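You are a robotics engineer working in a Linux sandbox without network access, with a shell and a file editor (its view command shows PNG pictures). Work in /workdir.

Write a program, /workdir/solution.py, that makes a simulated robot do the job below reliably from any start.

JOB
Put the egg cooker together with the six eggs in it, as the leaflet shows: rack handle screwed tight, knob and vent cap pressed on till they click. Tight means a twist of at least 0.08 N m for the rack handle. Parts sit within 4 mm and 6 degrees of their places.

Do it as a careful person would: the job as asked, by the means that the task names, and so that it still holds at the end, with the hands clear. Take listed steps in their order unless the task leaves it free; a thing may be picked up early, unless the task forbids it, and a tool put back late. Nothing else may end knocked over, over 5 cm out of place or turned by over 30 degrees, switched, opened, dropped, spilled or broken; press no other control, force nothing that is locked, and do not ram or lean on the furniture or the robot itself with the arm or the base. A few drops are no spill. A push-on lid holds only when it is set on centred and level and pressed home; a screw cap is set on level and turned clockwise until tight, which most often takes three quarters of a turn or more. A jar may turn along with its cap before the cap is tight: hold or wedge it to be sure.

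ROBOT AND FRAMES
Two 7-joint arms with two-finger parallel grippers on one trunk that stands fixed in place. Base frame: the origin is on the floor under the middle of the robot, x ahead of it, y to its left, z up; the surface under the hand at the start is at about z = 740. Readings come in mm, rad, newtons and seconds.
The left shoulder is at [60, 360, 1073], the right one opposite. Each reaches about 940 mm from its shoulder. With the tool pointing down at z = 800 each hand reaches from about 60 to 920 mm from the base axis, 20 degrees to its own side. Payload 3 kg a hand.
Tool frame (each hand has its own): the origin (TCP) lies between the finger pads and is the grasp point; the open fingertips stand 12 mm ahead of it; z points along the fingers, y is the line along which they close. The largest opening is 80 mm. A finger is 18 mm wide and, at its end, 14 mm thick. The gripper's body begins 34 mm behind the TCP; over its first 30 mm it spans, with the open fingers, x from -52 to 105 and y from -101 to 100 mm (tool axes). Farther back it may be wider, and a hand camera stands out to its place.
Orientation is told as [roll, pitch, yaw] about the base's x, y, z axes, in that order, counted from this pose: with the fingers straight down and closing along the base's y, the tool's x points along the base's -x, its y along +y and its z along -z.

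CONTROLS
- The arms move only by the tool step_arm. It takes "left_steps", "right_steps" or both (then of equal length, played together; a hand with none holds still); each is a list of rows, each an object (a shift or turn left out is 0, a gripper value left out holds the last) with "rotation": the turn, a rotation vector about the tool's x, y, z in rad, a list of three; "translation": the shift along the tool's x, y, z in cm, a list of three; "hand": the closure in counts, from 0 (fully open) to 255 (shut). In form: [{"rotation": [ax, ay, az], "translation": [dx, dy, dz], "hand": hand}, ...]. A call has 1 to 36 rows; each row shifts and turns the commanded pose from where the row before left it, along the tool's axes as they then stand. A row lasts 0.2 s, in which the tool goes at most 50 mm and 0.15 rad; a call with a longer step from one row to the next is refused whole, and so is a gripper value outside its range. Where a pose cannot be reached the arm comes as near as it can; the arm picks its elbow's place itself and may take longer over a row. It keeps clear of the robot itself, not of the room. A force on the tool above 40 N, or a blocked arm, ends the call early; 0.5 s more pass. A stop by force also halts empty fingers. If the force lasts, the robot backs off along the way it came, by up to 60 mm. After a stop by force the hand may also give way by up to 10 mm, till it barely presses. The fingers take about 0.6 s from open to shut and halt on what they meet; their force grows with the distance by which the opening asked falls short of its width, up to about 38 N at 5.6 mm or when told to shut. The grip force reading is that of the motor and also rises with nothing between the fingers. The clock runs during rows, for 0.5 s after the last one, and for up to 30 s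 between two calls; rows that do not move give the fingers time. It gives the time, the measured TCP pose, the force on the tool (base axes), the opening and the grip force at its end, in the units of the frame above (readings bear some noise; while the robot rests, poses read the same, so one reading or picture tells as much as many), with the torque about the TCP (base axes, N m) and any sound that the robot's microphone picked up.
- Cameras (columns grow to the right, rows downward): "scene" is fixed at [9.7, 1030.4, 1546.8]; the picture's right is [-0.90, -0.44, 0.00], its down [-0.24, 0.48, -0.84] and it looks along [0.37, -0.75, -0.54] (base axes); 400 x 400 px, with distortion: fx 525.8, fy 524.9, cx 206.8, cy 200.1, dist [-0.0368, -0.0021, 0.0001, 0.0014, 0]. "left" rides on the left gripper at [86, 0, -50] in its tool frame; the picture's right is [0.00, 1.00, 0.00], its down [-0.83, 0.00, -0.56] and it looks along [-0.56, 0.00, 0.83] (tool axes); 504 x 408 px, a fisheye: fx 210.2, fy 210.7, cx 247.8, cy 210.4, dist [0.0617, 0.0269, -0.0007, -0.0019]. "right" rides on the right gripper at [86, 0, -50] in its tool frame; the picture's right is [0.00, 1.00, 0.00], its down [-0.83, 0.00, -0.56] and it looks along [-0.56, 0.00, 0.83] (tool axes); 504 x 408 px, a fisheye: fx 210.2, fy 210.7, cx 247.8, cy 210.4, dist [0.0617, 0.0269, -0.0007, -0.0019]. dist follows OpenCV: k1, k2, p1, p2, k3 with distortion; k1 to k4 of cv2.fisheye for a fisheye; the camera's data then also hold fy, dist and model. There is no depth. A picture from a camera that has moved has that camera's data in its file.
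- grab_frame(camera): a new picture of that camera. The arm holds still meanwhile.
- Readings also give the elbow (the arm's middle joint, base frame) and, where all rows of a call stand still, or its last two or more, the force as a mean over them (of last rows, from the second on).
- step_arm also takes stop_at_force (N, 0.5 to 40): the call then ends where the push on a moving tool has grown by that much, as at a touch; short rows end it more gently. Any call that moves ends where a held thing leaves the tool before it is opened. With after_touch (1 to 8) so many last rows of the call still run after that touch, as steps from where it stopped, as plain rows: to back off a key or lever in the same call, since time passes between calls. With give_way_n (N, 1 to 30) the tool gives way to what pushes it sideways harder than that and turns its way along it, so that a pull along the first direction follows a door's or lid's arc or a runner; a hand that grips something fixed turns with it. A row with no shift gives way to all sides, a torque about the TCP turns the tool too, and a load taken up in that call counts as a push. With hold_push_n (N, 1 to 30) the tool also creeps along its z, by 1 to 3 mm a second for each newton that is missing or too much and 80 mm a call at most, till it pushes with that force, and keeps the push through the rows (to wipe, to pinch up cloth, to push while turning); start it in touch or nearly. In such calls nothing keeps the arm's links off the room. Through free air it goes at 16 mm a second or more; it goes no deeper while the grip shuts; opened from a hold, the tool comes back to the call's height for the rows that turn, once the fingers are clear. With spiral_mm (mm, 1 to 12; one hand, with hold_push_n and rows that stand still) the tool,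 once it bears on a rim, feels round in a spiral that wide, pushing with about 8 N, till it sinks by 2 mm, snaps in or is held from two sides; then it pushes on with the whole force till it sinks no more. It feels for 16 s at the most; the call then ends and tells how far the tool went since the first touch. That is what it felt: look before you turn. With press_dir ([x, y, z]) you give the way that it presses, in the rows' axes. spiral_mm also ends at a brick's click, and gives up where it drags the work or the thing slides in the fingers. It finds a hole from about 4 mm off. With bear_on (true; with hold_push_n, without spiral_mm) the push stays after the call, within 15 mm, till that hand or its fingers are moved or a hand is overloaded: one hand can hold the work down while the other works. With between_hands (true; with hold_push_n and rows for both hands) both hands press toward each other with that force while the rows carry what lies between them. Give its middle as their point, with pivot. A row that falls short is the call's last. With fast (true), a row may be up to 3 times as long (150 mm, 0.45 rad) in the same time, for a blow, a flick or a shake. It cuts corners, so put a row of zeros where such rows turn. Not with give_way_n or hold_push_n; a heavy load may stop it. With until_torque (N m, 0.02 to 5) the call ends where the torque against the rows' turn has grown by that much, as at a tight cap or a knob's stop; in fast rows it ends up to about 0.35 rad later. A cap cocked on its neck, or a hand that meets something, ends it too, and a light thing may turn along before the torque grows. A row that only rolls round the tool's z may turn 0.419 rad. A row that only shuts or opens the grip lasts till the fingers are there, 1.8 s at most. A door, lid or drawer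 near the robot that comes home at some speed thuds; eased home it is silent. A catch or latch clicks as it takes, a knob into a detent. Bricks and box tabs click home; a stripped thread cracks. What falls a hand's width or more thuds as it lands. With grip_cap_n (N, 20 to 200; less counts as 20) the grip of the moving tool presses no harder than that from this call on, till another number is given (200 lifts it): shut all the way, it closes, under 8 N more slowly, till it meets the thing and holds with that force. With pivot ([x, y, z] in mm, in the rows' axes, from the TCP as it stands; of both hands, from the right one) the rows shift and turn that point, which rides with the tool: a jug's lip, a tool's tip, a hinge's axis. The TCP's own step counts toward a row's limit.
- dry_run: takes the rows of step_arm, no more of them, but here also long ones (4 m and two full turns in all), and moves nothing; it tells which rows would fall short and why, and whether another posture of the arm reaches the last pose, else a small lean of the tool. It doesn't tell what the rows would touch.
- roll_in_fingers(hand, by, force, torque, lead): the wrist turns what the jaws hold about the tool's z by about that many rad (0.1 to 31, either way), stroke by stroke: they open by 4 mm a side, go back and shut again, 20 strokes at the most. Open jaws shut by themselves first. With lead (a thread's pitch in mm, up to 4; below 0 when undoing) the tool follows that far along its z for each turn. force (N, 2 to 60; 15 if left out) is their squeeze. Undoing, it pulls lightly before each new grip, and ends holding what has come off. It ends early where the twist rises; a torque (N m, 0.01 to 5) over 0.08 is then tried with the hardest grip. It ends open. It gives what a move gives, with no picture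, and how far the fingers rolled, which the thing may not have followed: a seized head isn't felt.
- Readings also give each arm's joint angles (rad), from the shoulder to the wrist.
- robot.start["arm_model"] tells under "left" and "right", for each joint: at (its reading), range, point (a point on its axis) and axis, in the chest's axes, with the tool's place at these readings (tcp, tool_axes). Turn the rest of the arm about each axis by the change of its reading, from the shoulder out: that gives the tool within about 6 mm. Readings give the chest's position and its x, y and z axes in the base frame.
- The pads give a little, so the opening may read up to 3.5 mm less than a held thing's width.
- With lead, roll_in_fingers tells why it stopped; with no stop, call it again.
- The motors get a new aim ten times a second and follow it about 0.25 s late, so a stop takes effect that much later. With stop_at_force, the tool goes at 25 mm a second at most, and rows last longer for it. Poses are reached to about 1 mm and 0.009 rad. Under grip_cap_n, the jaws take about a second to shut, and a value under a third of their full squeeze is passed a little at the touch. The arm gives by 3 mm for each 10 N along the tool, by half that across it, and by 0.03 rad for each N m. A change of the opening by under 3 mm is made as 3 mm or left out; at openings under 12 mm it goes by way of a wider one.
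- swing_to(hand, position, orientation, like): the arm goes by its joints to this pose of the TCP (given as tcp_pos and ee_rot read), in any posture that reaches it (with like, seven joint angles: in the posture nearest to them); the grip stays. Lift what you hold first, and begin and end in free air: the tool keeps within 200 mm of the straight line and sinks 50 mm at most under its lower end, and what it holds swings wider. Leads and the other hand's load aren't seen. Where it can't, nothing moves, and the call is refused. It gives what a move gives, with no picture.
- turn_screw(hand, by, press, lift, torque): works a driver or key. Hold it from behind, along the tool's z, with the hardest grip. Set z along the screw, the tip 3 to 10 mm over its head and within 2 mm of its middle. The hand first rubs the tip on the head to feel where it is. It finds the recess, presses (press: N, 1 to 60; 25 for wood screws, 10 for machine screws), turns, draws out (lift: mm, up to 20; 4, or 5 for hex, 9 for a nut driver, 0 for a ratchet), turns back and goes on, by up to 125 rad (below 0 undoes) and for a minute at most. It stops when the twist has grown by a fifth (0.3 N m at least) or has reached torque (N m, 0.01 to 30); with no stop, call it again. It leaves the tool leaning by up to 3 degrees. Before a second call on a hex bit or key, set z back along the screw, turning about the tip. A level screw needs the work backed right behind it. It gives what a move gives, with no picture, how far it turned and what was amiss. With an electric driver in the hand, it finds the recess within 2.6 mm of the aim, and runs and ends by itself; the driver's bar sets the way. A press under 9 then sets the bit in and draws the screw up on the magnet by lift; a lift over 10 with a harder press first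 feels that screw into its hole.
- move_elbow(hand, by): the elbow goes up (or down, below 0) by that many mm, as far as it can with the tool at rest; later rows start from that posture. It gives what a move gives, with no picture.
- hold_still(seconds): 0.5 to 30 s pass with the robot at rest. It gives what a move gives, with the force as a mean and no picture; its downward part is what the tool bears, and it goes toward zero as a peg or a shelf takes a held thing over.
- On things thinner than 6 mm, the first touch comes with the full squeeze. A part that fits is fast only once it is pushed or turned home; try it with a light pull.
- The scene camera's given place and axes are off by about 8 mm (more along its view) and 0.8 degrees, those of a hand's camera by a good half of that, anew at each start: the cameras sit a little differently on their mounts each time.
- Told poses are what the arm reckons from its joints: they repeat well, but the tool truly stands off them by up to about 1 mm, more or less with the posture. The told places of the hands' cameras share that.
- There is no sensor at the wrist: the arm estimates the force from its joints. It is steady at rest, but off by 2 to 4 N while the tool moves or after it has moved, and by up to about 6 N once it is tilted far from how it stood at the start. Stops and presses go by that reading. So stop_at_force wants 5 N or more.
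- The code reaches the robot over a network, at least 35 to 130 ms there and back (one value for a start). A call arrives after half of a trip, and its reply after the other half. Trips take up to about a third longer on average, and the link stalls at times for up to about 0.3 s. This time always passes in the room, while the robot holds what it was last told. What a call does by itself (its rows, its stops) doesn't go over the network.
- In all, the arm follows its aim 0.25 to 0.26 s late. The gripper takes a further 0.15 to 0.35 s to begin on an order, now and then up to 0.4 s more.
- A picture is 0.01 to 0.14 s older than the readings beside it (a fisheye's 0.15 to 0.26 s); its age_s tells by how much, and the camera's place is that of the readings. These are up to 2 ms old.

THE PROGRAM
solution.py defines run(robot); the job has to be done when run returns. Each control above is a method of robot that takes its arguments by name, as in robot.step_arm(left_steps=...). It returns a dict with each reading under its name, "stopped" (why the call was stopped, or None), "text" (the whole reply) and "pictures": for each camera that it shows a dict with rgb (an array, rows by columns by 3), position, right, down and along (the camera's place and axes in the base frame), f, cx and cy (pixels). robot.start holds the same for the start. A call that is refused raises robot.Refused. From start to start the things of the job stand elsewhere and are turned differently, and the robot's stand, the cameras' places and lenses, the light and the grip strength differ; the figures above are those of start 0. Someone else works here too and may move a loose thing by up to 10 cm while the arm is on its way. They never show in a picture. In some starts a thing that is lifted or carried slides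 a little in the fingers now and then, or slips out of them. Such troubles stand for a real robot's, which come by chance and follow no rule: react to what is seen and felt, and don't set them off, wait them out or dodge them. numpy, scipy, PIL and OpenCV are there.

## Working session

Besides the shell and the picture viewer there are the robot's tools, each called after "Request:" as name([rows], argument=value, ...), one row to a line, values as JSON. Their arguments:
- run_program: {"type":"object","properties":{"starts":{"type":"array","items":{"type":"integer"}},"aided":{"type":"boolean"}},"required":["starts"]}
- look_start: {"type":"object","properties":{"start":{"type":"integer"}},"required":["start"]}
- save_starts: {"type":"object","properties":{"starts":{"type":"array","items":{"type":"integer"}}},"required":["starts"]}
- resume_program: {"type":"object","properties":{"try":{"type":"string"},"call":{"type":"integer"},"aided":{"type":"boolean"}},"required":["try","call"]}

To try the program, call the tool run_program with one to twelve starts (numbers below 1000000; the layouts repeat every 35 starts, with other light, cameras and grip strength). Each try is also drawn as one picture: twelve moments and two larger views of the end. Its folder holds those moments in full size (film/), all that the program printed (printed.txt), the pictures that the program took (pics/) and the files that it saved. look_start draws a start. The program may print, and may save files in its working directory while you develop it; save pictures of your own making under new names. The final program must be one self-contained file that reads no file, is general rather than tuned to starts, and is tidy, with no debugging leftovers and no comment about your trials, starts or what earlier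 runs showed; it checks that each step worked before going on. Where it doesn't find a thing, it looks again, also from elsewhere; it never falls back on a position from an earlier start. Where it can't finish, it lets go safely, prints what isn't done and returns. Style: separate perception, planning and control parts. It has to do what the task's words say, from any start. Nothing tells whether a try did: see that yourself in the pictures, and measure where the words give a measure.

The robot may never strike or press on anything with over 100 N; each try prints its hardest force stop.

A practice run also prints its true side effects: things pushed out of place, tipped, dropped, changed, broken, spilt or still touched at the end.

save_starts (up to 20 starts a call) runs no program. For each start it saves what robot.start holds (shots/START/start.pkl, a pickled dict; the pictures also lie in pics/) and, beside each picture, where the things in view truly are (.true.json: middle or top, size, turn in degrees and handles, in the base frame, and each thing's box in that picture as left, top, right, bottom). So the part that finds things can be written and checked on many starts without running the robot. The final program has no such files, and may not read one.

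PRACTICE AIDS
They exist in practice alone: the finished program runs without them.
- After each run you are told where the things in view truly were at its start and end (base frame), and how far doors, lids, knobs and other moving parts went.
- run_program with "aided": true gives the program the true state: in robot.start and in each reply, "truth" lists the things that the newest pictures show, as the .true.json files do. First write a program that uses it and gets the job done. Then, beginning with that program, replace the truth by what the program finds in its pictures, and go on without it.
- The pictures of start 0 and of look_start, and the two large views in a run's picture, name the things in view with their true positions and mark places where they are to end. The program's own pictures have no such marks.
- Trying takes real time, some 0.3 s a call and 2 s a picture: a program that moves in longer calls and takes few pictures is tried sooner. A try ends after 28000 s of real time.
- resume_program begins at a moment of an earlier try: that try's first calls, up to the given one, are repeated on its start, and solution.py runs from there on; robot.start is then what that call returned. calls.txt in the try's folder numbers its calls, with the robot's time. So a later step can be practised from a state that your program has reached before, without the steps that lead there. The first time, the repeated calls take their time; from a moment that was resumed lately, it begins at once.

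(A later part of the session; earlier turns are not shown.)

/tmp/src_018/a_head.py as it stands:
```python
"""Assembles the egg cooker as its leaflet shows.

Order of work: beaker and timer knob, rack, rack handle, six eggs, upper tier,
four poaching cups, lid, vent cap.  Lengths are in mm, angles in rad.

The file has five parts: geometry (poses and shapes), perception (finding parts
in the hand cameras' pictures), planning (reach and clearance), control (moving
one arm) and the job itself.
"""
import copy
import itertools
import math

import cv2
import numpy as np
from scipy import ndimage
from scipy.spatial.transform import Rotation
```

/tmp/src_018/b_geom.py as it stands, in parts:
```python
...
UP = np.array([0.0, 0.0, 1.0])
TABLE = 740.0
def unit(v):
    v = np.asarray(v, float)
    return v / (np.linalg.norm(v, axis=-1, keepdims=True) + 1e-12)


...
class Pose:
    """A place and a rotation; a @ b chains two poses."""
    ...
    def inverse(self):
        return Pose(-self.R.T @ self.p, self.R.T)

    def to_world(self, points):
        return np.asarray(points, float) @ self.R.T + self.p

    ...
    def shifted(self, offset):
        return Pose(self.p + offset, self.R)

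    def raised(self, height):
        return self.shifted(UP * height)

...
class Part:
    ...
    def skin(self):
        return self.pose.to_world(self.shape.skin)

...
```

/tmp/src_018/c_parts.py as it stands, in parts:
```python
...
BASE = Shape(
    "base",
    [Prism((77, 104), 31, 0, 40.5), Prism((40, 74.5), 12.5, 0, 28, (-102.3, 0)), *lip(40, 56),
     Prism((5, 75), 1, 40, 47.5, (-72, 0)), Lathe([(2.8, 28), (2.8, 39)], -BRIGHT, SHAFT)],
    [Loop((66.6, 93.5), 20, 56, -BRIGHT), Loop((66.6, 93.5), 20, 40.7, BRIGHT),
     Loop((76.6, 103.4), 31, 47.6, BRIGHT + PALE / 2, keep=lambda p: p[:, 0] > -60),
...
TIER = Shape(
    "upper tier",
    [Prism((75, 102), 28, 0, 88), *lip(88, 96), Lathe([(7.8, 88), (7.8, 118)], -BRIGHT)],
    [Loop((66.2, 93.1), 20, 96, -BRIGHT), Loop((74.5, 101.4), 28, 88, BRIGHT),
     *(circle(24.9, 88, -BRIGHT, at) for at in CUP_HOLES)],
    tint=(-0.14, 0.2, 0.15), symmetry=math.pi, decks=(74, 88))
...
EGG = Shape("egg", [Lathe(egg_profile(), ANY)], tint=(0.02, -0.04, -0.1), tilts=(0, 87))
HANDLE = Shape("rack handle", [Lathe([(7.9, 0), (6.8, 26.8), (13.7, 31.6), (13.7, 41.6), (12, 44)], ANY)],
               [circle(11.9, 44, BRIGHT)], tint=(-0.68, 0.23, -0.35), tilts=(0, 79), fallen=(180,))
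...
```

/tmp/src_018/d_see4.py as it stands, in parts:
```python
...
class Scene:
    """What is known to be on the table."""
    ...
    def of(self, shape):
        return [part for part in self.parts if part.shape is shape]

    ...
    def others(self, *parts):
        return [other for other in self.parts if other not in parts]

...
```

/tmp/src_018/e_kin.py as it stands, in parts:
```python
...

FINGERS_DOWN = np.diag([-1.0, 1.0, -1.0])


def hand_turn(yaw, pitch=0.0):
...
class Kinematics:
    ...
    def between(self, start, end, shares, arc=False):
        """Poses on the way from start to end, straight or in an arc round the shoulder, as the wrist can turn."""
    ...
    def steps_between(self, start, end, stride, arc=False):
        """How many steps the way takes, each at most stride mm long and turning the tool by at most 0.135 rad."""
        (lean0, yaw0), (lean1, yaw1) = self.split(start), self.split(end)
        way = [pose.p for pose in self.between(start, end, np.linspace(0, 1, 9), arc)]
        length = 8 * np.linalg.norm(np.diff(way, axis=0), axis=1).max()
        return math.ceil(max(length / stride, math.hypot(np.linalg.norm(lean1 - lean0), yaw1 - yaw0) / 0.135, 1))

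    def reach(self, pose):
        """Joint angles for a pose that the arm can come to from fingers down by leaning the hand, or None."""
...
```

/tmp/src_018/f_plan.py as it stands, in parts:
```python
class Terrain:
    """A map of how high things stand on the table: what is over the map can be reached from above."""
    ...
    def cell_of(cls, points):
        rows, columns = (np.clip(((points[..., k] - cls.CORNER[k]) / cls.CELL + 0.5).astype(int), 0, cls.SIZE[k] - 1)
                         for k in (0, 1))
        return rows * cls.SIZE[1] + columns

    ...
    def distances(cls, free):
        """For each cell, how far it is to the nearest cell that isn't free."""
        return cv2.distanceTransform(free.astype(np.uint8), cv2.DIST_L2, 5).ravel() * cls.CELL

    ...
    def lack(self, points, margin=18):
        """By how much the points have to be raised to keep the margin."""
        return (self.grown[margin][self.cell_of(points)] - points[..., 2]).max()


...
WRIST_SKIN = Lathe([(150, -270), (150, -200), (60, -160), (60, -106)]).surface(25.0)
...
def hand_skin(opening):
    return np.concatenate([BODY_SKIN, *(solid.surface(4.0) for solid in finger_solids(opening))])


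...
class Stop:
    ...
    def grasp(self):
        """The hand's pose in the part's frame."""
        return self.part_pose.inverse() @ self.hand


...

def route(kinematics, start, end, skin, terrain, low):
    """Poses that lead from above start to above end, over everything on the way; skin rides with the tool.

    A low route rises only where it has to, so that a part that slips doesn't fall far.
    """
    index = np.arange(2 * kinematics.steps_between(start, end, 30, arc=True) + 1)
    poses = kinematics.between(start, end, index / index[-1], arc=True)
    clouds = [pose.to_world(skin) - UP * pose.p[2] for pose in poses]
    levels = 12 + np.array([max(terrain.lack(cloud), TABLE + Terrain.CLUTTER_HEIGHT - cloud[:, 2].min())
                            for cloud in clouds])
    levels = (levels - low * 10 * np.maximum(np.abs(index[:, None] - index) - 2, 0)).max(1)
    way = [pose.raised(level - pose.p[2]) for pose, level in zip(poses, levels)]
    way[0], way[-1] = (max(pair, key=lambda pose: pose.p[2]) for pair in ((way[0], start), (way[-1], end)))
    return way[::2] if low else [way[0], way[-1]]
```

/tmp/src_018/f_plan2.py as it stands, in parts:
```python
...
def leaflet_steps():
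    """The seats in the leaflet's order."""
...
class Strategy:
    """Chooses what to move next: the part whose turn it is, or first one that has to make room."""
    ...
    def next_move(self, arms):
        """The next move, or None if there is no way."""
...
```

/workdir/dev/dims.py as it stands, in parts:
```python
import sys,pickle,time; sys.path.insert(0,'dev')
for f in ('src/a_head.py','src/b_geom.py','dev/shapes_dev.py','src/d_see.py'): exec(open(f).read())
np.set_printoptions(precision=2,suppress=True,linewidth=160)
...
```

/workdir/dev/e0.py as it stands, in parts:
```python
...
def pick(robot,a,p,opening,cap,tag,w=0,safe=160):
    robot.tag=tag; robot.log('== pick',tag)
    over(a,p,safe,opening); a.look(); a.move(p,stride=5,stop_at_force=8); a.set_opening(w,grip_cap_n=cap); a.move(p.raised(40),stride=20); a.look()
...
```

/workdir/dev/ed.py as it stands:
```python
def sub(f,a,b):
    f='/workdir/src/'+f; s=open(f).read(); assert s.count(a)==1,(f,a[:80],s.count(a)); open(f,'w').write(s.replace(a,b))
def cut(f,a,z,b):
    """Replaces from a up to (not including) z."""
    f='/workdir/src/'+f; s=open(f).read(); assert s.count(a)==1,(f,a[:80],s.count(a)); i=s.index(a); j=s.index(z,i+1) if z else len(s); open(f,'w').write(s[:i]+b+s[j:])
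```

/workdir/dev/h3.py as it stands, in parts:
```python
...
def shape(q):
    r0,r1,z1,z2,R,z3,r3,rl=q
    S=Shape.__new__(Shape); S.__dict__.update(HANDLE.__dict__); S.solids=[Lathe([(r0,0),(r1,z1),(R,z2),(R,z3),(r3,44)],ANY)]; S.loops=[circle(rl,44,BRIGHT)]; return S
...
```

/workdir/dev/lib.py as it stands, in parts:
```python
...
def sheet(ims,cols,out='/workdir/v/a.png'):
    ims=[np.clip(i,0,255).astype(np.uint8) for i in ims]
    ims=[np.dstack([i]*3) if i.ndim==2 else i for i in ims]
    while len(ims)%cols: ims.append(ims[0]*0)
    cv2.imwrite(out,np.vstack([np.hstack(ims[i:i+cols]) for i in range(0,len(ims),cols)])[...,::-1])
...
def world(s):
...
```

View /workdir/v/b.png

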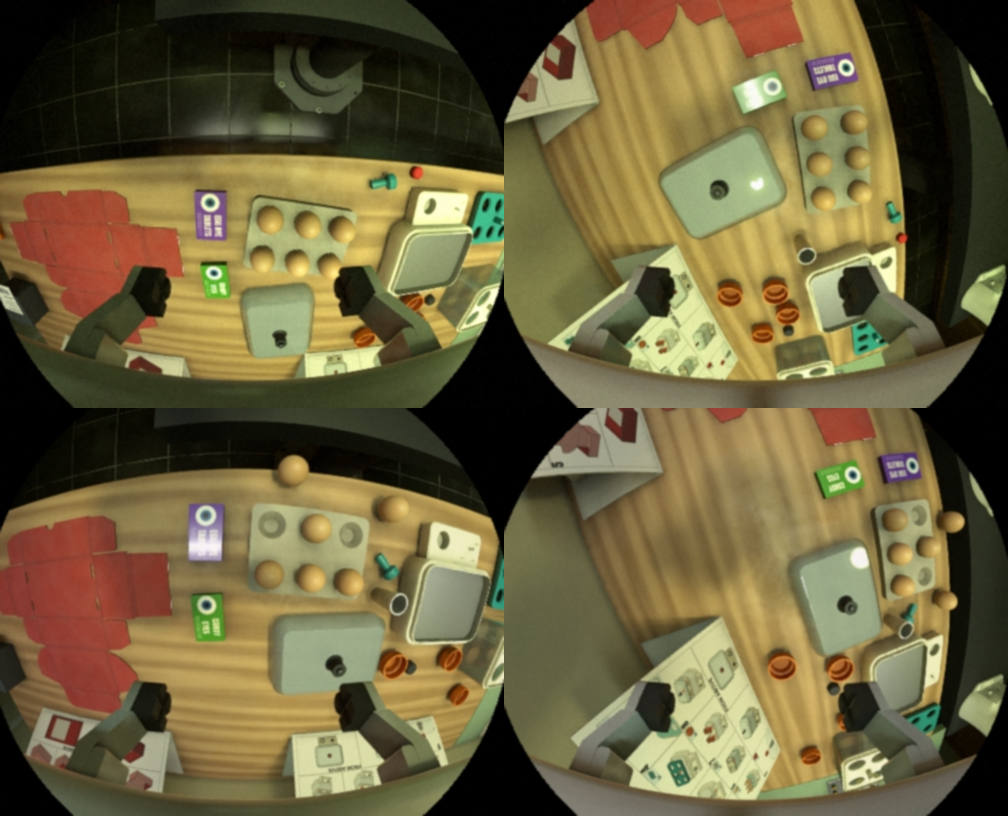

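```bash
cd /workdir; python3 - <<'E'
import json,glob
seen=set()
for f in glob.glob('shots/*/pics/*.true.json'):
    d=json.load(open(f)); d=d if isinstance(d,list) else d.get('things',d)
    for t in d:
        if t['name'] not in seen: seen.add(t['name']); print(t['name'],t.get('size'),t.get('foot_top_z'))
E
python3 - <<'E'
exec(open('/workdir/dev/ed.py').read())
sub('a_head.py','from scipy import ndimage\n','from scipy import ndimage\nfrom scipy.sparse import csgraph, csr_matrix\nfrom scipy.spatial import cKDTree\n')
cut('f_plan.py','def route(kinematics',None,'''def high_route(kinematics, start, end, skin, terrain):
    """Poses above start and above end, between which the hand's skin passes over everything in an arc."""
    shares = np.linspace(0, 1, 2 * kinematics.steps_between(start, end, 30, arc=True) + 1)
    clouds = [pose.to_world(skin) - UP * pose.p[2] for pose in kinematics.between(start, end, shares, arc=True)]
    level = 12 + max(max(terrain.lack(cloud), TABLE + Terrain.CLUTTER_HEIGHT - cloud[:, 2].min()) for cloud in clouds)
    return [pose.raised(max(0, level - pose.p[2])) for pose in (start, end)]


class LowRoute:
    """A way for a hand with a load that leads round things rather than over them, and rises only where it has to,
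    so that a part that slips doesn't fall far.  The skins of hand and load are given in the tool's axes."""

    FLOOR = TABLE + Terrain.CLUTTER_HEIGHT + 6
    CELL = 10.0

    def __init__(self, kinematics, start, end, hand, load, terrain, table):
        self.kinematics, self.start, self.end, self.terrain, self.table = kinematics, start, end, terrain, table
        self.load, self.skin = load, np.concatenate([hand, load])

    def _poses(self, shares):
        return self.kinematics.between(self.start, self.end, shares)

    def _shares(self, places):
        """How much of its turn the hand has made at each place; it turns least near the ends."""
        behind, ahead = (np.sum((places - pose.p[:2]) ** 2, -1) + 1e-6 for pose in (self.start, self.end))
        return behind / (behind + ahead)

    def _levels(self, places, R, skin, margin):
        """How high the tool has to be over each place to keep the margin."""
        points = skin @ R.T
        heights = self.terrain.grown[margin][Terrain.cell_of(places[:, None] + points[:, :2])]
        return np.maximum((heights + 3 - points[:, 2]).max(1), self.FLOOR - points[:, 2].min())

    def _risks(self, places):
        """For each place, the tool's level and what a millimetre of the way costs there."""
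        levels, risks, reaches = np.zeros((3, len(places)))
        stages = np.round(self._shares(places) * 24)
        for stage, pose in enumerate(self._poses(np.linspace(0, 1, 25))):
            here = stages == stage
            for margin in (18, 9):
                levels[here] = self._levels(places[here], pose.R, self.skin[::7], margin)
                excess = levels[here] + (self.load @ pose.R[2]).min() - self.FLOOR
                risks[here] += 0.5 + 50 / margin * np.tanh(excess / 30)
            wrists = np.column_stack([places[here], levels[here]]) - WRIST * pose.axis
            reaches[here] = np.linalg.norm((wrists - self.kinematics.shoulder)[:, :2], axis=1)
        beyond = (reaches > max(720, *reaches[:2])) | (reaches < min(330, *reaches[:2]))
        near_edge = np.clip(1 - Terrain.distances(self.table)[Terrain.cell_of(places)] / 70, 0, 1)
        return levels, risks + 12 * near_edge + 100 * beyond

    def _track(self):
        """Places on the table along the cheapest way, smoothed."""
        ends = np.array([self.start.p[:2], self.end.p[:2]])
        low, high = ends.min(0) - 140, ends.max(0) + 140
        places = np.vstack([ends, np.mgrid[low[0]:high[0]:self.CELL, low[1]:high[1]:self.CELL].reshape(2, -1).T])
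        levels, risks = self._risks(places)
        links = cKDTree(places).query_pairs(1.5 * self.CELL, output_type="ndarray")
        lengths = np.linalg.norm(np.diff(np.column_stack([places, levels])[links], axis=1)[:, 0], axis=1)
        graph = csr_matrix(((lengths + 0.01) * risks[links].mean(1), links.T), shape=(len(places),) * 2)
        following, chain = csgraph.dijkstra(graph, False, 1, return_predecessors=True)[1], [0]
        while chain[-1] != 1:
            chain.append(following[chain[-1]])
        track = places[chain]
        track[1:-1] = ndimage.uniform_filter1d(track, 3, axis=0)[1:-1]
        return track

    def poses(self):
        """Poses along the way, at most 20 mm apart across the table; the first and last are over start and end."""
        track = self._track()
        shares = np.maximum.accumulate(self._shares(track))
        turning = self.kinematics.steps_between(self.start, Pose(self.start.p, self.end.R), math.inf)
        gone = np.cumsum([0, *np.maximum(np.linalg.norm(np.diff(track, axis=0), axis=1) / 20, turning * np.diff(shares))])
        marks = np.linspace(0, gone[-1], 3 * math.ceil(gone[-1]) + 1)
        stations = np.column_stack([np.interp(marks, gone, values) for values in (*track.T, shares)])
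        turns = [pose.R for pose in self._poses(stations[:, 2])]
        levels = np.concatenate([self._levels(s[None, :2], R, self.skin, 9) for s, R in zip(stations, turns)])
        levels = ndimage.maximum_filter1d(levels, 5, mode="nearest")
        way = [Pose([*station[:2], level], R) for station, level, R in zip(stations, levels, turns)][::3]
        way[-1] = max(way[-1], self.end, key=lambda pose: pose.p[2])
        return way
''')
sub('e_kin.py','FINGERS_DOWN = np.diag([-1.0, 1.0, -1.0])\n',"FINGERS_DOWN = np.diag([-1.0, 1.0, -1.0])\nWRIST = 207.0  # how far the wrist's middle lies behind the tool's centre\n")
s=open('/workdir/src/e_kin.py').read().replace('207 * ','WRIST * '); open('/workdir/src/e_kin.py','w').write(s)
E
cat > dev/r1.py <<'E'
exec(open('/workdir/dev/lib.py').read())
ims=[]
for s in eval(sys.argv[1]):
    P,bare,cl,arms,steps=world(s); sc=Scene(); sc.parts=P; sc.table=bare; sc.clutter=cl; o=[]
    seats=leaflet_steps(); seats[0].part=sc.of(BASE)[0]; st=Strategy(sc,seats); last=None; im=None
    while not all(x.part for x in seats):
        m=st.next_move({a:1.0*(a is last) for a in arms})
        if m is None: break
        last=m.arm; K=m.arm.kinematics
        T=Terrain(sc.others(m.part)); a=m.pick.hand.raised(15); entry=m.seat.entry if m.seat else 0
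        b=m.place.hand.raised(entry+(18 if m.part.shape is EGG else 25))
        H=[h for h in sc.of(HANDLE) if h.on]
        if m.part.shape is EGG and H and np.linalg.norm((b.p-H[0].middle)[:2])<80: b=b.shifted(float(sys.argv[2])*unit((b.p-H[0].middle)*(1,1,0)))
        load=m.pick.grasp.inverse().to_world(m.part.shape.skin)
        t0=time.time(); way=LowRoute(K,a,b,np.concatenate([hand_skin(m.pick.grip.width),WRIST_SKIN]),load,T,bare).poses(); t1=time.time()-t0
        W=[a]+way+[b]; hs=np.array([p.to_world(load)[:,2].min()-TABLE for p in W]); L=np.linalg.norm(np.diff([p.p for p in W],axis=0),axis=1)
        danger=sum(l*np.mean(np.linspace(h0,h1,10)>34) for l,h0,h1 in zip(L,hs,hs[1:]))
        ok=all(K.reach(p) is not None for p in way[::3])
        o.append('%s %d/%d h%d%s'%(m.part.shape.name[-4:],danger,L.sum(),hs.max(),'' if ok else ' UNREACH')+(' t%.1f'%t1 if t1>1.5 else ''))
        if m.part.shape is EGG:
            if im is None:
                im=np.zeros(bare.shape+(3,),np.uint8); im[bare]=(150,120,70); im[cl]=(60,60,200); TT=Terrain(sc.parts); h=TT.heights>TABLE; im[h]=np.clip((TT.heights[h]-TABLE)*1.3+90,0,255)[:,None]
            q=[tuple(((p.p[:2]-Terrain.CORNER)/1.5).astype(int)[::-1]) for p in W]
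            for u,v,h in zip(q,q[1:],hs[1:]): cv2.line(im,u,v,(255,0,0) if h>34 else (0,255,0),2)
        if m.seat: m.part.pose=m.seat.goal; m.seat.part=m.part; m.part.on=m.seat.on.part
        else: m.part.pose=m.place.part_pose
        if m.part.shape is TIER and len(sys.argv)<4: break
    print(s,'; '.join(o),flush=True); ims.append(np.ascontiguousarray(im[100:500,130:750][::-1,::-1]))
sheet(ims,3)
E
OMP_NUM_THREADS=1 python3 dev/r1.py "[0,4,7,16,21,23]" 10
```

```text
egg cooker base [208.0, 219.0, 56.0] [740.0, 796.0]
egg rack [184.0, 130.0, 51.0] [740.0, 791.0]
fresh egg [43.0, 43.0, 56.0] [744.0, 800.0]
upper tier [204.0, 150.0, 118.0] [740.0, 858.0]
poaching cup [57.0, 57.0, 32.0] [740.0, 772.0]
cooker lid [204.0, 150.0, 77.0] [740.0, 817.0]
water beaker [34.0, 32.0, 66.0] [740.0, 806.0]
rack handle [28.0, 28.0, 44.0] [734.0, 770.0]/workdir/src/f_plan.py:325: UserWarning: Graph has negative weights: dijkstra will give inaccurate results if the graph contains negative cycles. Consider johnson or bellman_ford.
  following, chain = csgraph.dijkstra(graph, False, 1, return_predecessors=True)[1], [0]
terminate called after throwing an instance of 'std::bad_alloc'
  what():  std::bad_alloc
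bash:  6914 Aborted                    OMP_NUM_THREADS=1 python3 dev/r1.py "[0,4,7,16,21,23]" 10
```

View /workdir/v/a.png

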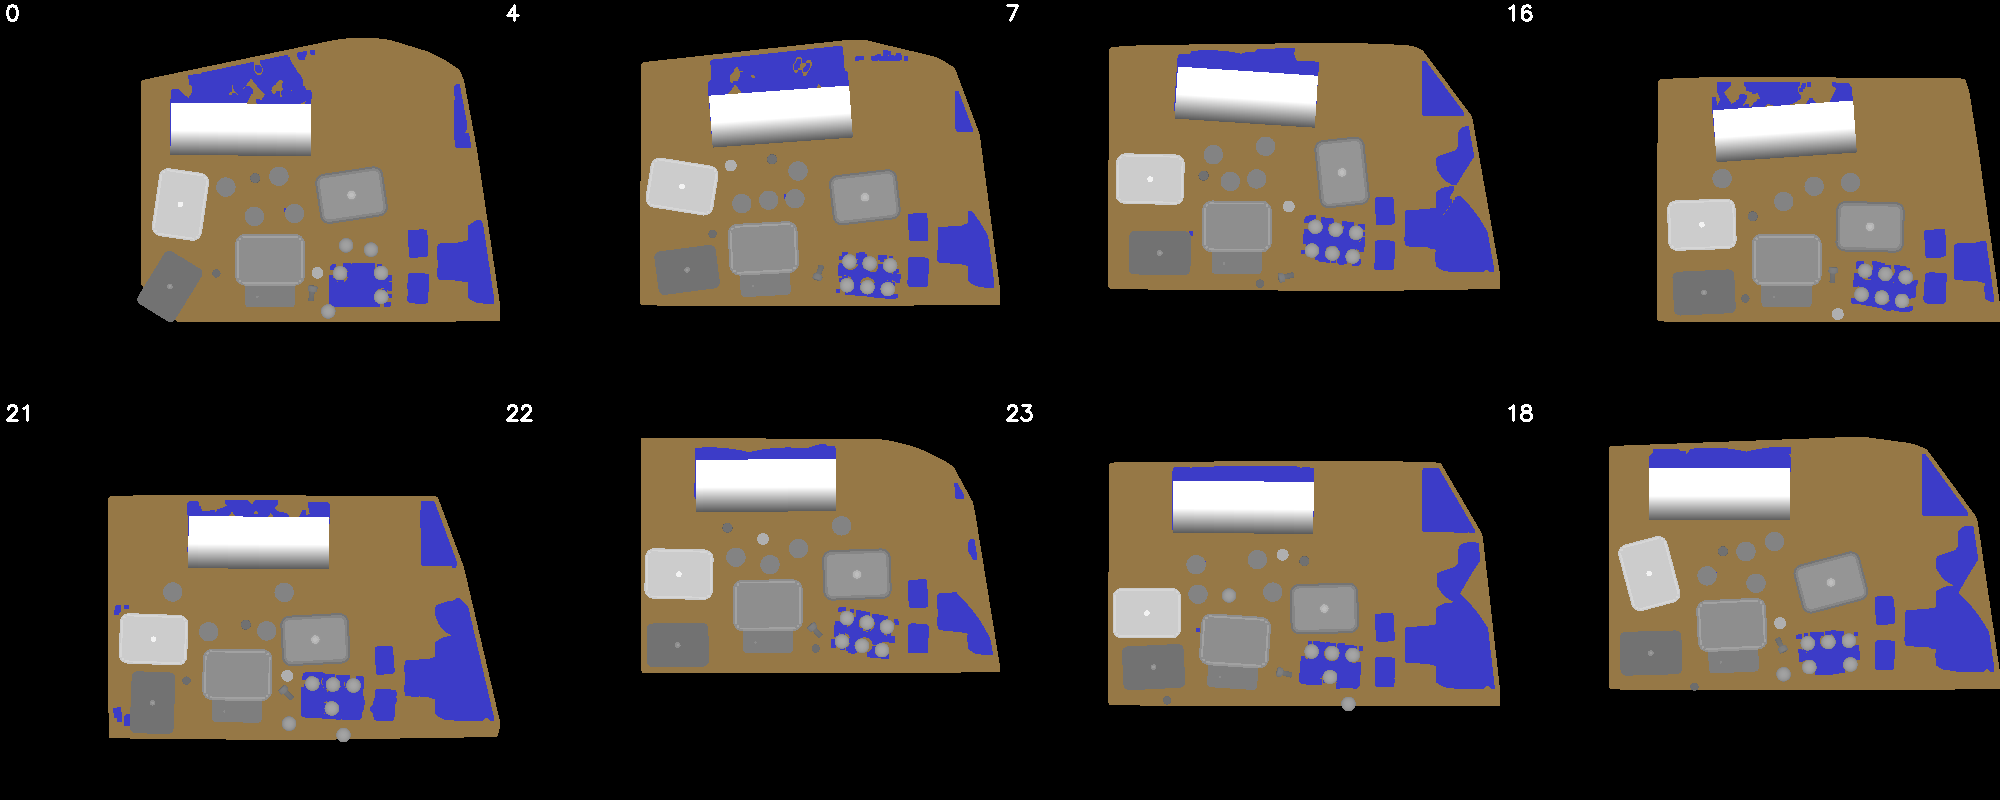

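```bash
cd /workdir; python3 - <<'E'
exec(open('/workdir/dev/ed.py').read())
sub('f_plan.py','np.tanh(excess / 30)','np.tanh(excess.clip(0) / 30)')
E
OMP_NUM_THREADS=1 python3 dev/r1.py "[0,4,7,16,21,23]" 10
```

```text
0 knob 306/512 h64; aker 135/162 h53; rack 270/366 h81; ndle 277/393 h87; ndle 178/292 h116; egg 249/354 h108; egg 209/502 h105; egg 91/292 h69; egg 94/165 h69; egg 347/586 h69; egg 228/468 h87; tier 332/472 h132Traceback (most recent call last):
  File "/workdir/dev/r1.py", line 4, in <module>
    P,bare,cl,arms,steps=world(s); sc=Scene(); sc.parts=P; sc.table=bare; sc.clutter=cl; o=[]
                         ~~~~~^^^
  File "<string>", line 42, in world
  File "<string>", line 34, in calibrated
TypeError: 'numpy.ndarray' object is not callable
```

View /workdir/v/a.png

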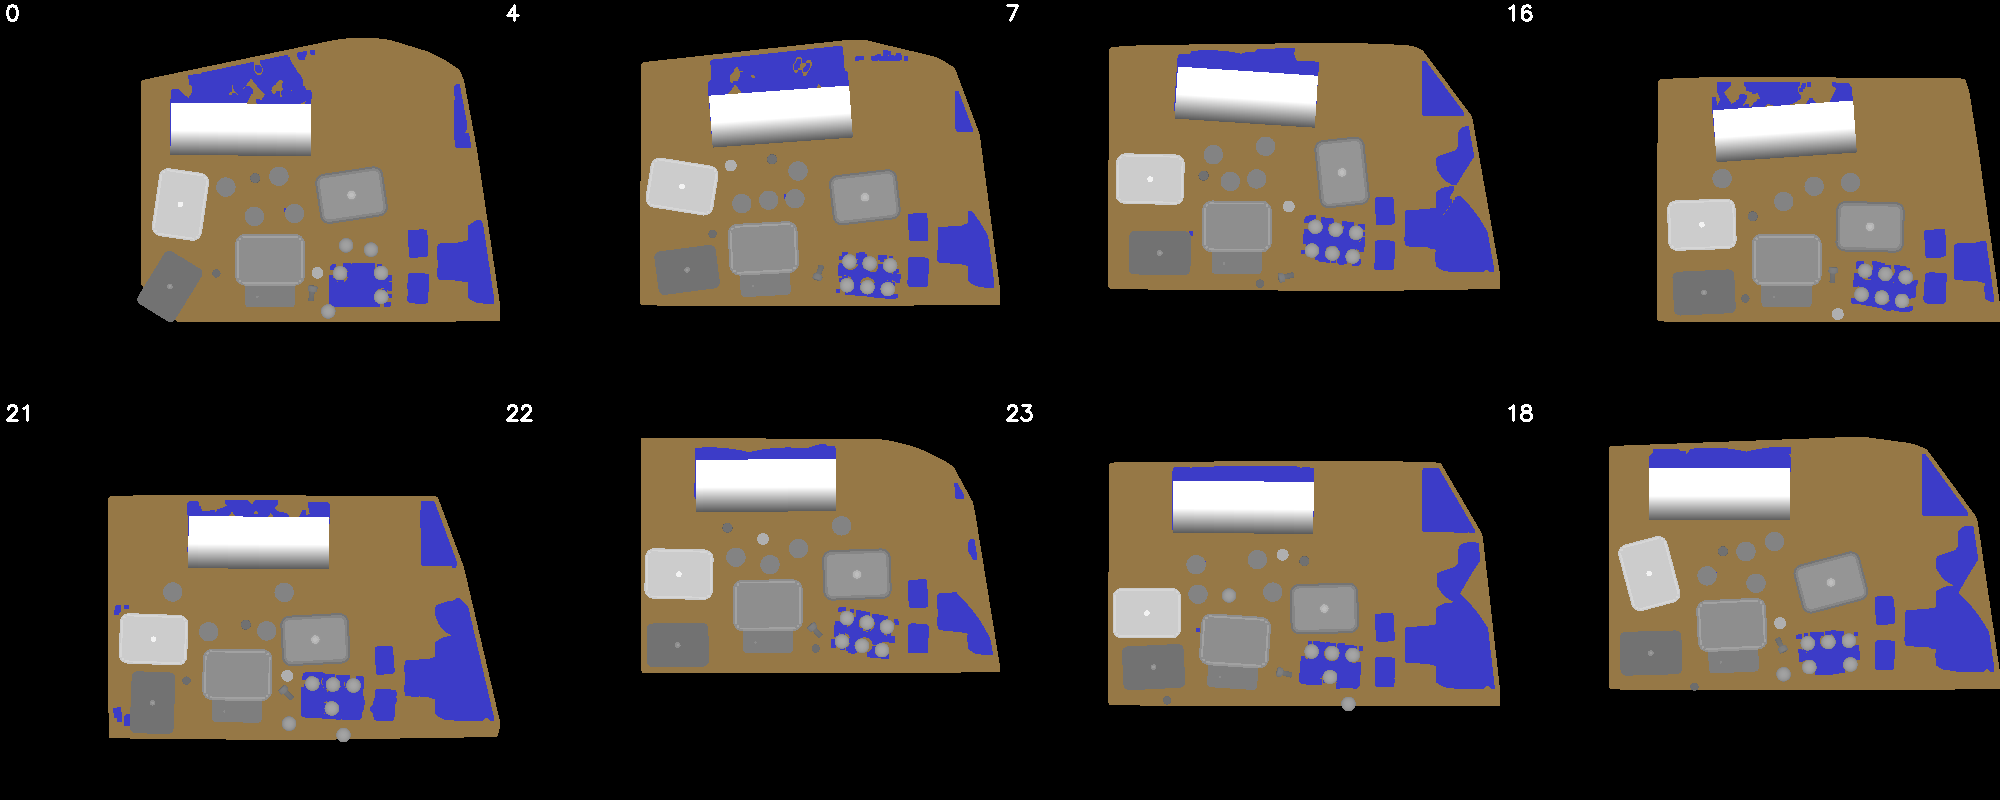

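```bash
cd /workdir; sed -i 's/\bload=m.pick/ld=m.pick/; s/WRIST_SKIN\]),load,/WRIST_SKIN]),ld,/; s/to_world(load)/to_world(ld)/' dev/r1.py; OMP_NUM_THREADS=1 python3 dev/r1.py "[0,4,7,16,21,23]" 10
```

```text
0 knob 306/512 h64; aker 135/162 h53; rack 270/366 h81; ndle 277/393 h87; ndle 178/292 h116; egg 249/354 h108; egg 209/502 h105; egg 91/292 h69; egg 94/165 h69; egg 347/586 h69; egg 228/468 h87; tier 332/472 h132
4 knob 348/611 h64; aker 229/579 h53; rack 250/307 h81; ndle 324/457 h66; ndle 273/422 h163; egg 166/361 h69; egg 156/351 h69; egg 97/414 h69; egg 97/211 h69; egg 293/544 h69; egg 239/527 h87; tier 344/520 h132
7  cup 306/432 h57; knob 324/507 h95; aker 182/277 h53; rack 252/310 h81; ndle 196/258 h117; egg 158/296 h69; egg 353/537 h69; egg 96/288 h69; egg 98/257 h69; egg 260/572 h90; egg 242/474 h87; tier 343/480 h132
16 tier 0/55 h26Traceback (most recent call last):
  File "/workdir/dev/r1.py", line 28, in <module>
    print(s,'; '.join(o),flush=True); ims.append(np.ascontiguousarray(im[100:500,130:750][::-1,::-1]))
                                                                      ~~^^^^^^^^^^^^^^^^^
TypeError: 'NoneType' object is not subscriptable
```

```bash
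cd /workdir; sed -i 's/if m.part.shape is TIER and len/if m.part.shape is TIER and m.seat and len/' dev/r1.py; OMP_NUM_THREADS=1 python3 dev/r1.py "[0,4,7,16,21,23]" 10 | tail -3
```

```text
16 tier 0/55 h26; knob 217/399 h64; aker 69/174 h53; rack 277/319 h81; ndle 271/479 h87; ndle 211/316 h127; egg 457/823 h105; egg 338/496 h99; egg 97/217 h69; egg 106/254 h69; egg 317/478 h74; egg 263/414 h86; tier 334/436 h132
21 knob 261/322 h64; aker 66/241 h53; rack 269/348 h87; ndle 311/329 h174; egg 240/401 h105; egg 220/447 h108; egg 98/203 h69; egg 91/260 h69; egg 343/583 h69; egg 235/508 h87; tier 342/440 h132
23 knob 374/662 h64; aker 138/548 h53; rack 296/334 h87; ndle 215/312 h140; egg 87/130 h69; egg 158/409 h69; egg 97/315 h69; egg 98/189 h69; egg 222/592 h69; egg 238/527 h87; tier 336/434 h132
```

View /workdir/v/a.png

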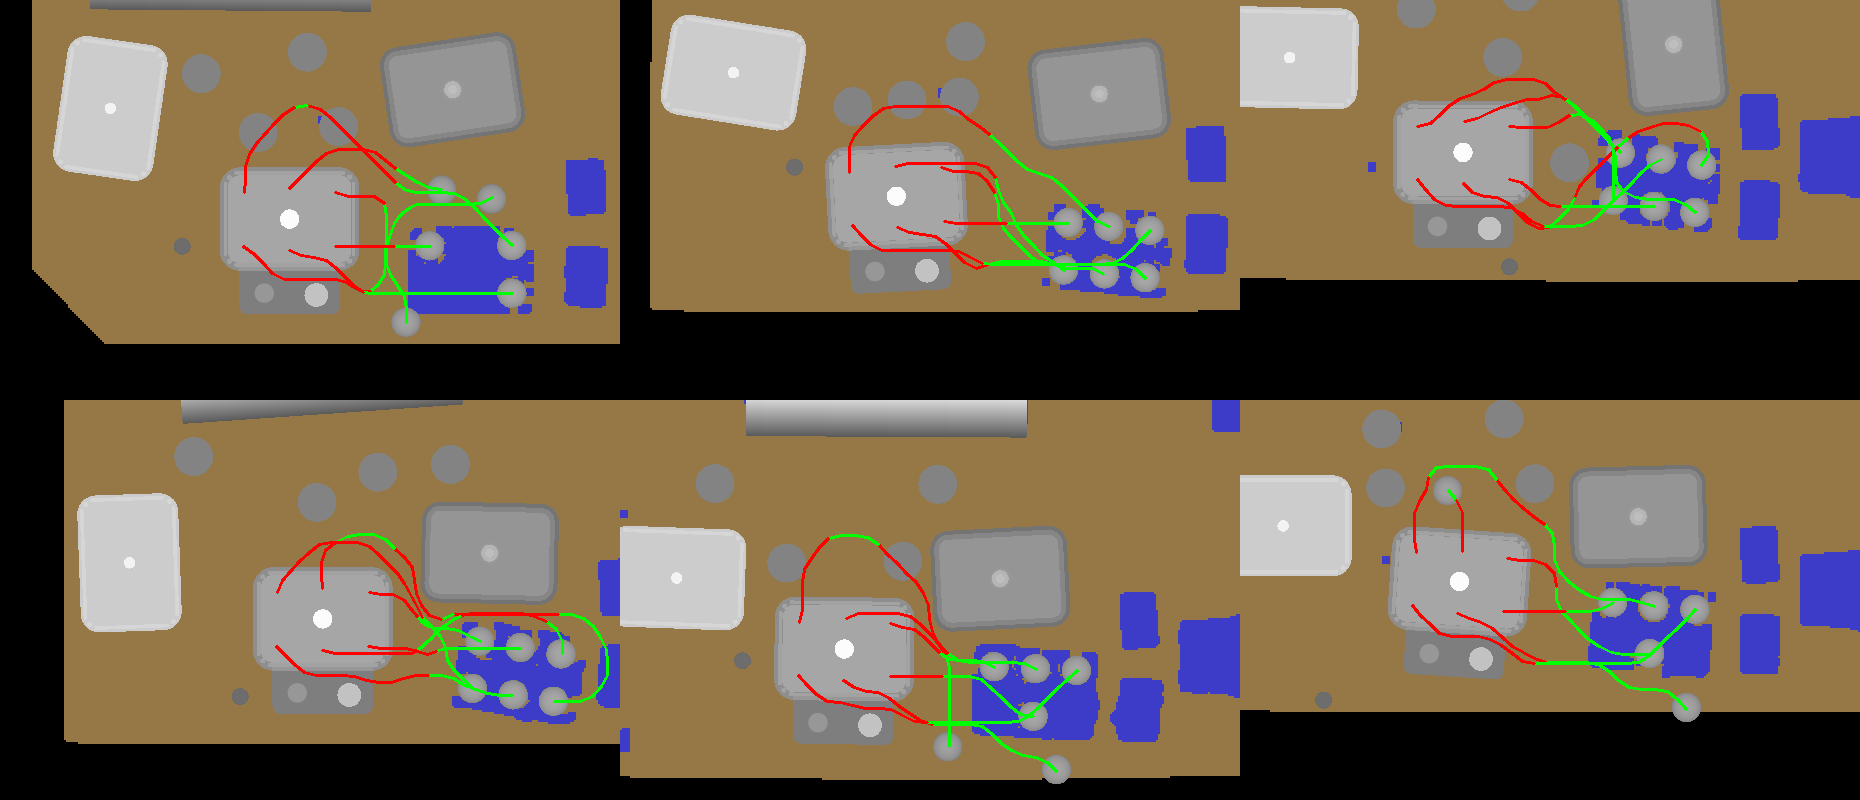

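```bash
cd /workdir; python3 - <<'E'
exec(open('/workdir/dev/ed.py').read())
sub('f_plan.py','''        stages = np.round(self._shares(places) * 24)
''','''        stages = np.round(self._shares(places) * 24)
        ground = cv2.erode(self.terrain.heights, np.ones((25, 25))).ravel()[Terrain.cell_of(places)].clip(TABLE)
''')
sub('f_plan.py','''                excess = levels[here] + (self.load @ pose.R[2]).min() - self.FLOOR
                risks[here] += 0.5 + 50 / margin * np.tanh(excess.clip(0) / 30)
''','''                excess = levels[here] + (self.load @ pose.R[2]).min() - self.FLOOR
                harm = np.tanh(excess.clip(0) / 20) + 2 * np.tanh((excess + TABLE - ground[here]).clip(0) / 20)
                risks[here] += 0.5 + (2 if margin == 9 else 0.5) * harm
''')
E
python3 - <<'E'
s=open('/workdir/dev/r1.py').read()
s=s.replace("seats=leaflet_steps();","EGG_HOLES[:]=[(x,y) for y in eval(os.environ.get('ORD','(0,-60,60)')) for x in (35,-35)]; seats=leaflet_steps();")
s=s.replace("        danger=sum(l*np.mean(np.linspace(h0,h1,10)>34) for l,h0,h1 in zip(L,hs,hs[1:]))","        G=cv2.erode(T.heights,np.ones((19,19))).ravel()[Terrain.cell_of(np.array([p.p for p in W]))].clip(TABLE)-TABLE; hi=hs; hs=hs-G\n        danger=sum(l*np.mean(np.linspace(h0,h1,10)>34) for l,h0,h1 in zip(L,hs,hs[1:]))\n        if m.part.shape is EGG: TOT.append((danger,L.sum(),sum(l*np.mean(np.linspace(h0,h1,10)>34) for l,h0,h1 in zip(L,hi,hi[1:]))))")
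s=s.replace("        o.append('%s %d/%d h%d%s'%(m.part.shape.name[-4:],danger,L.sum(),hs.max(),","        if m.part.shape is EGG or not ok: o.append('%s %d/%d h%d %s%s'%(m.part.shape.name[-4:],danger,L.sum(),hi.max(),br(m)[-16:],")
s=s.replace("ims=[]","ims=[]; TOT=[]")+"print(np.mean(TOT,0))\n"
open('/workdir/dev/r1.py','w').write(s)
E
(OMP_NUM_THREADS=1 python3 dev/r1.py "[0,4,7,16,21,23]" 10 > /tmp/o1 &  sleep 5; ORD="(60,0,-60)" OMP_NUM_THREADS=1 python3 dev/r1.py "[0,4,7,16,21,23]" 10 > /tmp/o2; wait); cat /tmp/o1 /tmp/o2
```

```text
0 egg 139/326 h108 c18.0/6.0 l20/20; egg 100/426 h105 c18.0/6.0 l20/20; egg 68/292 h69  c18.0/12.0 l0/0; egg 73/165 h69  l c6.0/6.0 l0/0; egg 256/593 h69 r c6.0/12.0 l0/0; egg 195/470 h87  c4.5/9.0 l10/10
4 egg 76/359 h69  c6.0/3.0 l10/10; egg 99/354 h70  c4.5/6.0 l20/20; egg 74/414 h69 r c9.0/12.0 l0/0; egg 75/211 h69  c4.5/9.0 l10/10; egg 252/525 h69 r c6.0/12.0 l0/0; egg 214/512 h87  r c6.0/6.0 l0/0
7 egg 79/300 h69  c4.5/6.0 l20/20; egg 177/497 h69  c6.0/3.0 l10/10; egg 73/288 h69 r c6.0/12.0 l0/0; egg 72/256 h69  r c6.0/6.0 l0/0; egg 240/580 h98 r c6.0/12.0 l0/0; egg 205/454 h87  r c6.0/6.0 l0/0
16 egg 241/776 h105  c6.0/3.0 l10/10; egg 226/494 h99  c4.5/4.5 l10/10; egg 69/219 h69 r c4.5/12.0 l0/0; egg 80/253 h69  r c4.5/6.0 l0/0; egg 202/422 h86 l c6.0/12.0 l0/0; egg 223/415 h86  c4.5/9.0 l10/10
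21 egg 109/396 h105 c18.0/6.0 l20/20; egg 127/460 h108 c18.0/6.0 l20/20; egg 76/205 h69 l c6.0/12.0 l0/0; egg 73/255 h69  l c6.0/6.0 l0/0; egg 265/447 h119 l c6.0/12.0 l0/0; egg 200/505 h87  l c6.0/6.0 l0/0
23 egg 79/130 h69 c18.0/4.5 l10/10; egg 96/431 h72 c18.0/6.0 l20/20; egg 75/309 h69 l c6.0/12.0 l0/0; egg 75/189 h69  l c6.0/6.0 l0/0; egg 194/590 h69 l c6.0/12.0 l0/0; egg 200/511 h87  r c6.0/6.0 l0/0
[141.51 390.16 197.25]
0 egg 91/327 h69  c18.0/12.0 l0/0; egg 94/418 h69  c18.0/12.0 l0/0; egg 78/280 h69  c18.0/12.0 l0/0; egg 72/165 h69 r c6.0/12.0 l0/0; egg 253/494 h108  c4.5/1.5 l10/10; egg 171/425 h102  c3.0/1.5 l20/20 UNREACH
4 egg 293/526 h90 l c9.0/12.0 l0/0; egg 79/727 h69  r c9.0/9.0 l0/0; egg 74/244 h69 r c6.0/12.0 l0/0; egg 76/303 h69 r c6.0/12.0 l0/0; egg 244/454 h72  c3.0/1.5 l20/20; egg 156/447 h84  c1.5/1.5 l20/20
7 egg 191/457 h69 l c9.0/12.0 l0/0; egg 171/554 h69  r c9.0/9.0 l0/0; egg 76/271 h69 r c6.0/12.0 l0/0; egg 75/297 h69  r c6.0/9.0 l0/0; egg 167/435 h89  c3.0/1.5 l20/20; egg 195/464 h108  c1.5/1.5 l20/20
16 egg 121/408 h89 l c6.0/12.0 l0/0; egg 244/505 h69 r c6.0/12.0 l0/0; egg 74/211 h69 r c4.5/12.0 l0/0; egg 75/263 h69 r c4.5/12.0 l0/0; egg 187/512 h108  c6.0/1.5 l10/10; egg 268/561 h105  c1.5/1.5 l20/20
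21 egg 140/428 h80  c12.0/12.0 l0/0; egg 94/459 h78  c18.0/12.0 l0/0; egg 76/205 h69 l c6.0/12.0 l0/0; egg 72/257 h69 l c6.0/12.0 l0/0; egg 213/523 h106  c4.5/1.5 l10/10; egg 0/253 h26 r c6.0/18.0 l0/0; egg 213/617 h111 c18.0/1.5 l20/20
23 egg 68/144 h69  c12.0/12.0 l0/0; egg 97/482 h69 l c18.0/9.0 l0/0; egg 77/313 h69 l c6.0/12.0 l0/0; egg 63/200 h69 l c6.0/12.0 l0/0; egg 190/395 h86  c1.5/1.5 l20/20; egg 244/448 h109  c1.5/1.5 l20/20
[137.65 391.61 194.15]
```

```bash
cd /workdir; cat dev/q9.py; cat dev/f8.py | head -30; cat dev/seat.py; cat dev/see.py; grep -n "fell short\|TROUBLE" runs/016_start21/log.txt | head; grep -n -B12 -A3 -m1 "TROUBLE" runs/016_start21/log.txt | cut -c1-260
```

```text
exec(open('/workdir/dev/lib.py').read())
def sharp(vs,q,o):
    m=EdgeMatch(vs[0],q,o,2); return m.weights(0.7).sum()/m.share.sum()
R=[]
for d in sorted(glob.glob('/workdir/runs/016_*')+glob.glob('/workdir/runs/013_start19'))[int(sys.argv[1])::2]:
    for vs,p,o,L,sh in (locs if '016' in d else relocs)(d):
        if p.shape is not EGG or len(vs)>1 or len(L['a'])>1 or p.middle[2]>790: continue
        t=min((t for t in sh['truth'] if 'fresh' in t['name']),key=lambda t:np.linalg.norm(np.array(t['centre'])-p.middle),default=None)
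        if t is None: continue
        r=[]
        for flip in (0,1):
            q=Part(EGG,p.pose.shifted(t['centre']-p.middle)); 
            if flip: q.pose=q.pose@Pose(UP*56,turn([np.pi,0,0]))
            snap(vs,q,o,4)
            for _ in range(3): fit(vs,[q],[doubt(3,0.1)],o,(4,3,2))
            r.append(sharp(vs,q,o)); 
            if t['tilt']>30: print(d[14:],L['views'][0][0],t['tilt'],t['yaw'],flip,round(r[-1],2),(q.middle-t['centre']).round(1),q.pose.axis.round(2))
        if t['tilt']<30: R.append(r[0]-r[1])
print(np.sort(R).round(2))
import pickle,numpy as np
np.set_printoptions(precision=1,suppress=True,linewidth=170)
O=sum((pickle.load(open(f'/tmp/tilt{i}.pkl','rb')) for i in '01'),[])
for n in (1,2):
    A=np.array([[o[3],*o[4]] for o in O if o[2]==n]); 
    for k in range(3):
        e=A[:,1+5*k]-A[:,0]; print(n,len(A),k,'err mean %.1f sd %.1f max %.1f min %.1f'%(e.mean(),e.std(),e.max(),e.min()),'wx %.1f±%.1f wy %.1f±%.1f'%(np.median(A[:,2+5*k]),A[A[:,0]<3,2+5*k].std(),np.median(A[:,3+5*k]),A[A[:,0]<3,3+5*k].std()),'dz %.2f'%np.median(A[:,5+5*k]))
for o in O:
    if o[3]>=5 or o[4][5]>5.5: print(o[:4],np.array(o[4])[[0,5,6,7,8,10]])
import pickle,glob,re,sys,numpy as np
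# last known truth (tilt, z) of every thing from the hand pictures
for d in sorted(glob.glob(sys.argv[1])):
    S=pickle.load(open(d+'/shots.pkl','rb')); last={}
    for i,s in enumerate(S):
        for t in s.get('truth') or []:
            if t['centre'][2]>795 or 'knob' in t['name'] or 'beaker' in t['name']:
                c=np.array(t['centre']); k=next((k for k in last if k[0]==t['name'] and np.linalg.norm(np.array(last[k]['centre'])[:2]-c[:2])<12),(t['name'],i,len(last)))
                last[k]=dict(t,i=i)
    base=[t for s in S for t in s.get('truth') or [] if 'rack' in t['name'] and 'handle' not in t['name']][-1]['centre']
    o={}
    for t in last.values():
        if np.linalg.norm(np.array(t['centre'])[:2]-base[:2])<135 and t['centre'][2]<960 and not ('fresh' in t['name'] and t['centre'][2]>820): o.setdefault(t['name'].split()[-1],[]).append('%s'%t['tilt']+('@%.0f'%t['centre'][2] if 'handle' in t['name'] else ''))
    print(d[5:],' '.join(k+':'+','.join(v) for k,v in o.items()))
exec(open('/workdir/dev/lib.py').read())
# see.py half k cols run:shot[:nth] ...
half,k,cols=map(int,sys.argv[1:4]); ims=[]; cache={}
for a in sys.argv[4:]:
    r,s,*n=a.split(':'); d='/workdir/runs/'+r.replace('_','_start')
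    if d not in cache: cache[d]=locs(d)
    vs,p,o,L,sh=[c for c in cache[d] if c[3]['views'][-1][0]==int(s)][int(n[0]) if n else 0]
    im=draw(vs[-1],[p],o,half=half,k=k); cv2.putText(im,a,(3,14),0,.5,(255,255,0),1); ims.append(im)
sheet(ims,cols)
138:> TROUBLE stopped in row 5 (left hand): the held thing left the tool; the commanded pose is now the measured one
140:> TROUBLE the rack handle slipped out of the fingers
154:> TROUBLE there is no way to go on with the rack handle
167:> TROUBLE there is no way to go on with the rack handle
291:> TROUBLE the left arm fell short
294:> TROUBLE the left arm fell short
297:> TROUBLE the left arm fell short
300:> TROUBLE the left arm fell short
303:> TROUBLE the left arm fell short
306:> TROUBLE the left arm fell short
126-#87 shot 23 right 
127->   locate lid 0.44 [-0.5 -1.3  1.1] [-0.  -0.  -0.5]
128-> plan rack handle seat left 17.1 [(4.5, array([ 391., -101.,  763.]), 10, -134), (18.0, array([432.,  30., 859.]), 80, -130)]
129-#88 step r 11  t177.8 [399.6, -520.6, 1079.2] [0.1, -0.2, 0.1] F [2.0, 3.9, 0.6] w 29.5 g 0.1  
130-#89 step l 24  t183.2 [391.2, -101.2, 796.9] [-9.9, 1.1, -134.4] F [1.1, -0.4, -0.2] w 37.8 g 0.0  
131-#90 shot 24 left 
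132->   locate rack handle 0.6 [-2.3  0.4  0.3] [ 0.   0.  -0.7]
133-#91 step l 2  t184.3 [389.2, -100.4, 792.7] [-9.9, 1.1, -134.4] F [1.8, -0.9, -0.8] w 37.8 g 0.1  
134-#92 step l 7 {'stop_at_force': 8} t186.3 [389.1, -100.2, 763.0] [-9.8, 1.1, -134.9] F [1.8, -0.5, -0.2] w 37.8 g 0.0  
135-#93 step l 1 {'grip_cap_n': 200} t187.4 [389.0, -100.2, 763.0] [-9.8, 1.1, -134.9] F [1.7, -0.5, -0.1] w 26.4 g 27.9  
136-#94 step l 4  t188.8 [389.2, -100.1, 777.8] [-9.8, 1.1, -134.9] F [0.6, -1.7, -0.6] w 26.4 g 28.1  
137-#95 step l 19  t190.1 [389.1, -99.3, 836.9] [-10.0, 2.0, -135.0] F [1.4, -2.2, -1.3] w 0.0 g 21.6 stopped in row 5 (left hand): the held thing left the tool; the commanded pose is now the measured one 
138:> TROUBLE stopped in row 5 (left hand): the held thing left the tool; the commanded pose is now the measured one
139-#96 step l 1  t190.9 [389.4, -99.2, 836.6] [-10.1, 2.0, -134.9] F [1.3, -1.8, -1.6] w 0.0 g 21.8  
140-> TROUBLE the rack handle slipped out of the fingers
141-#97 step l 5  t192.4 [388.8, -98.8, 899.9] [-10.1, 2.0, -134.9] F [1.6, -0.9, -2.1] w 0.0 g 21.8  
```

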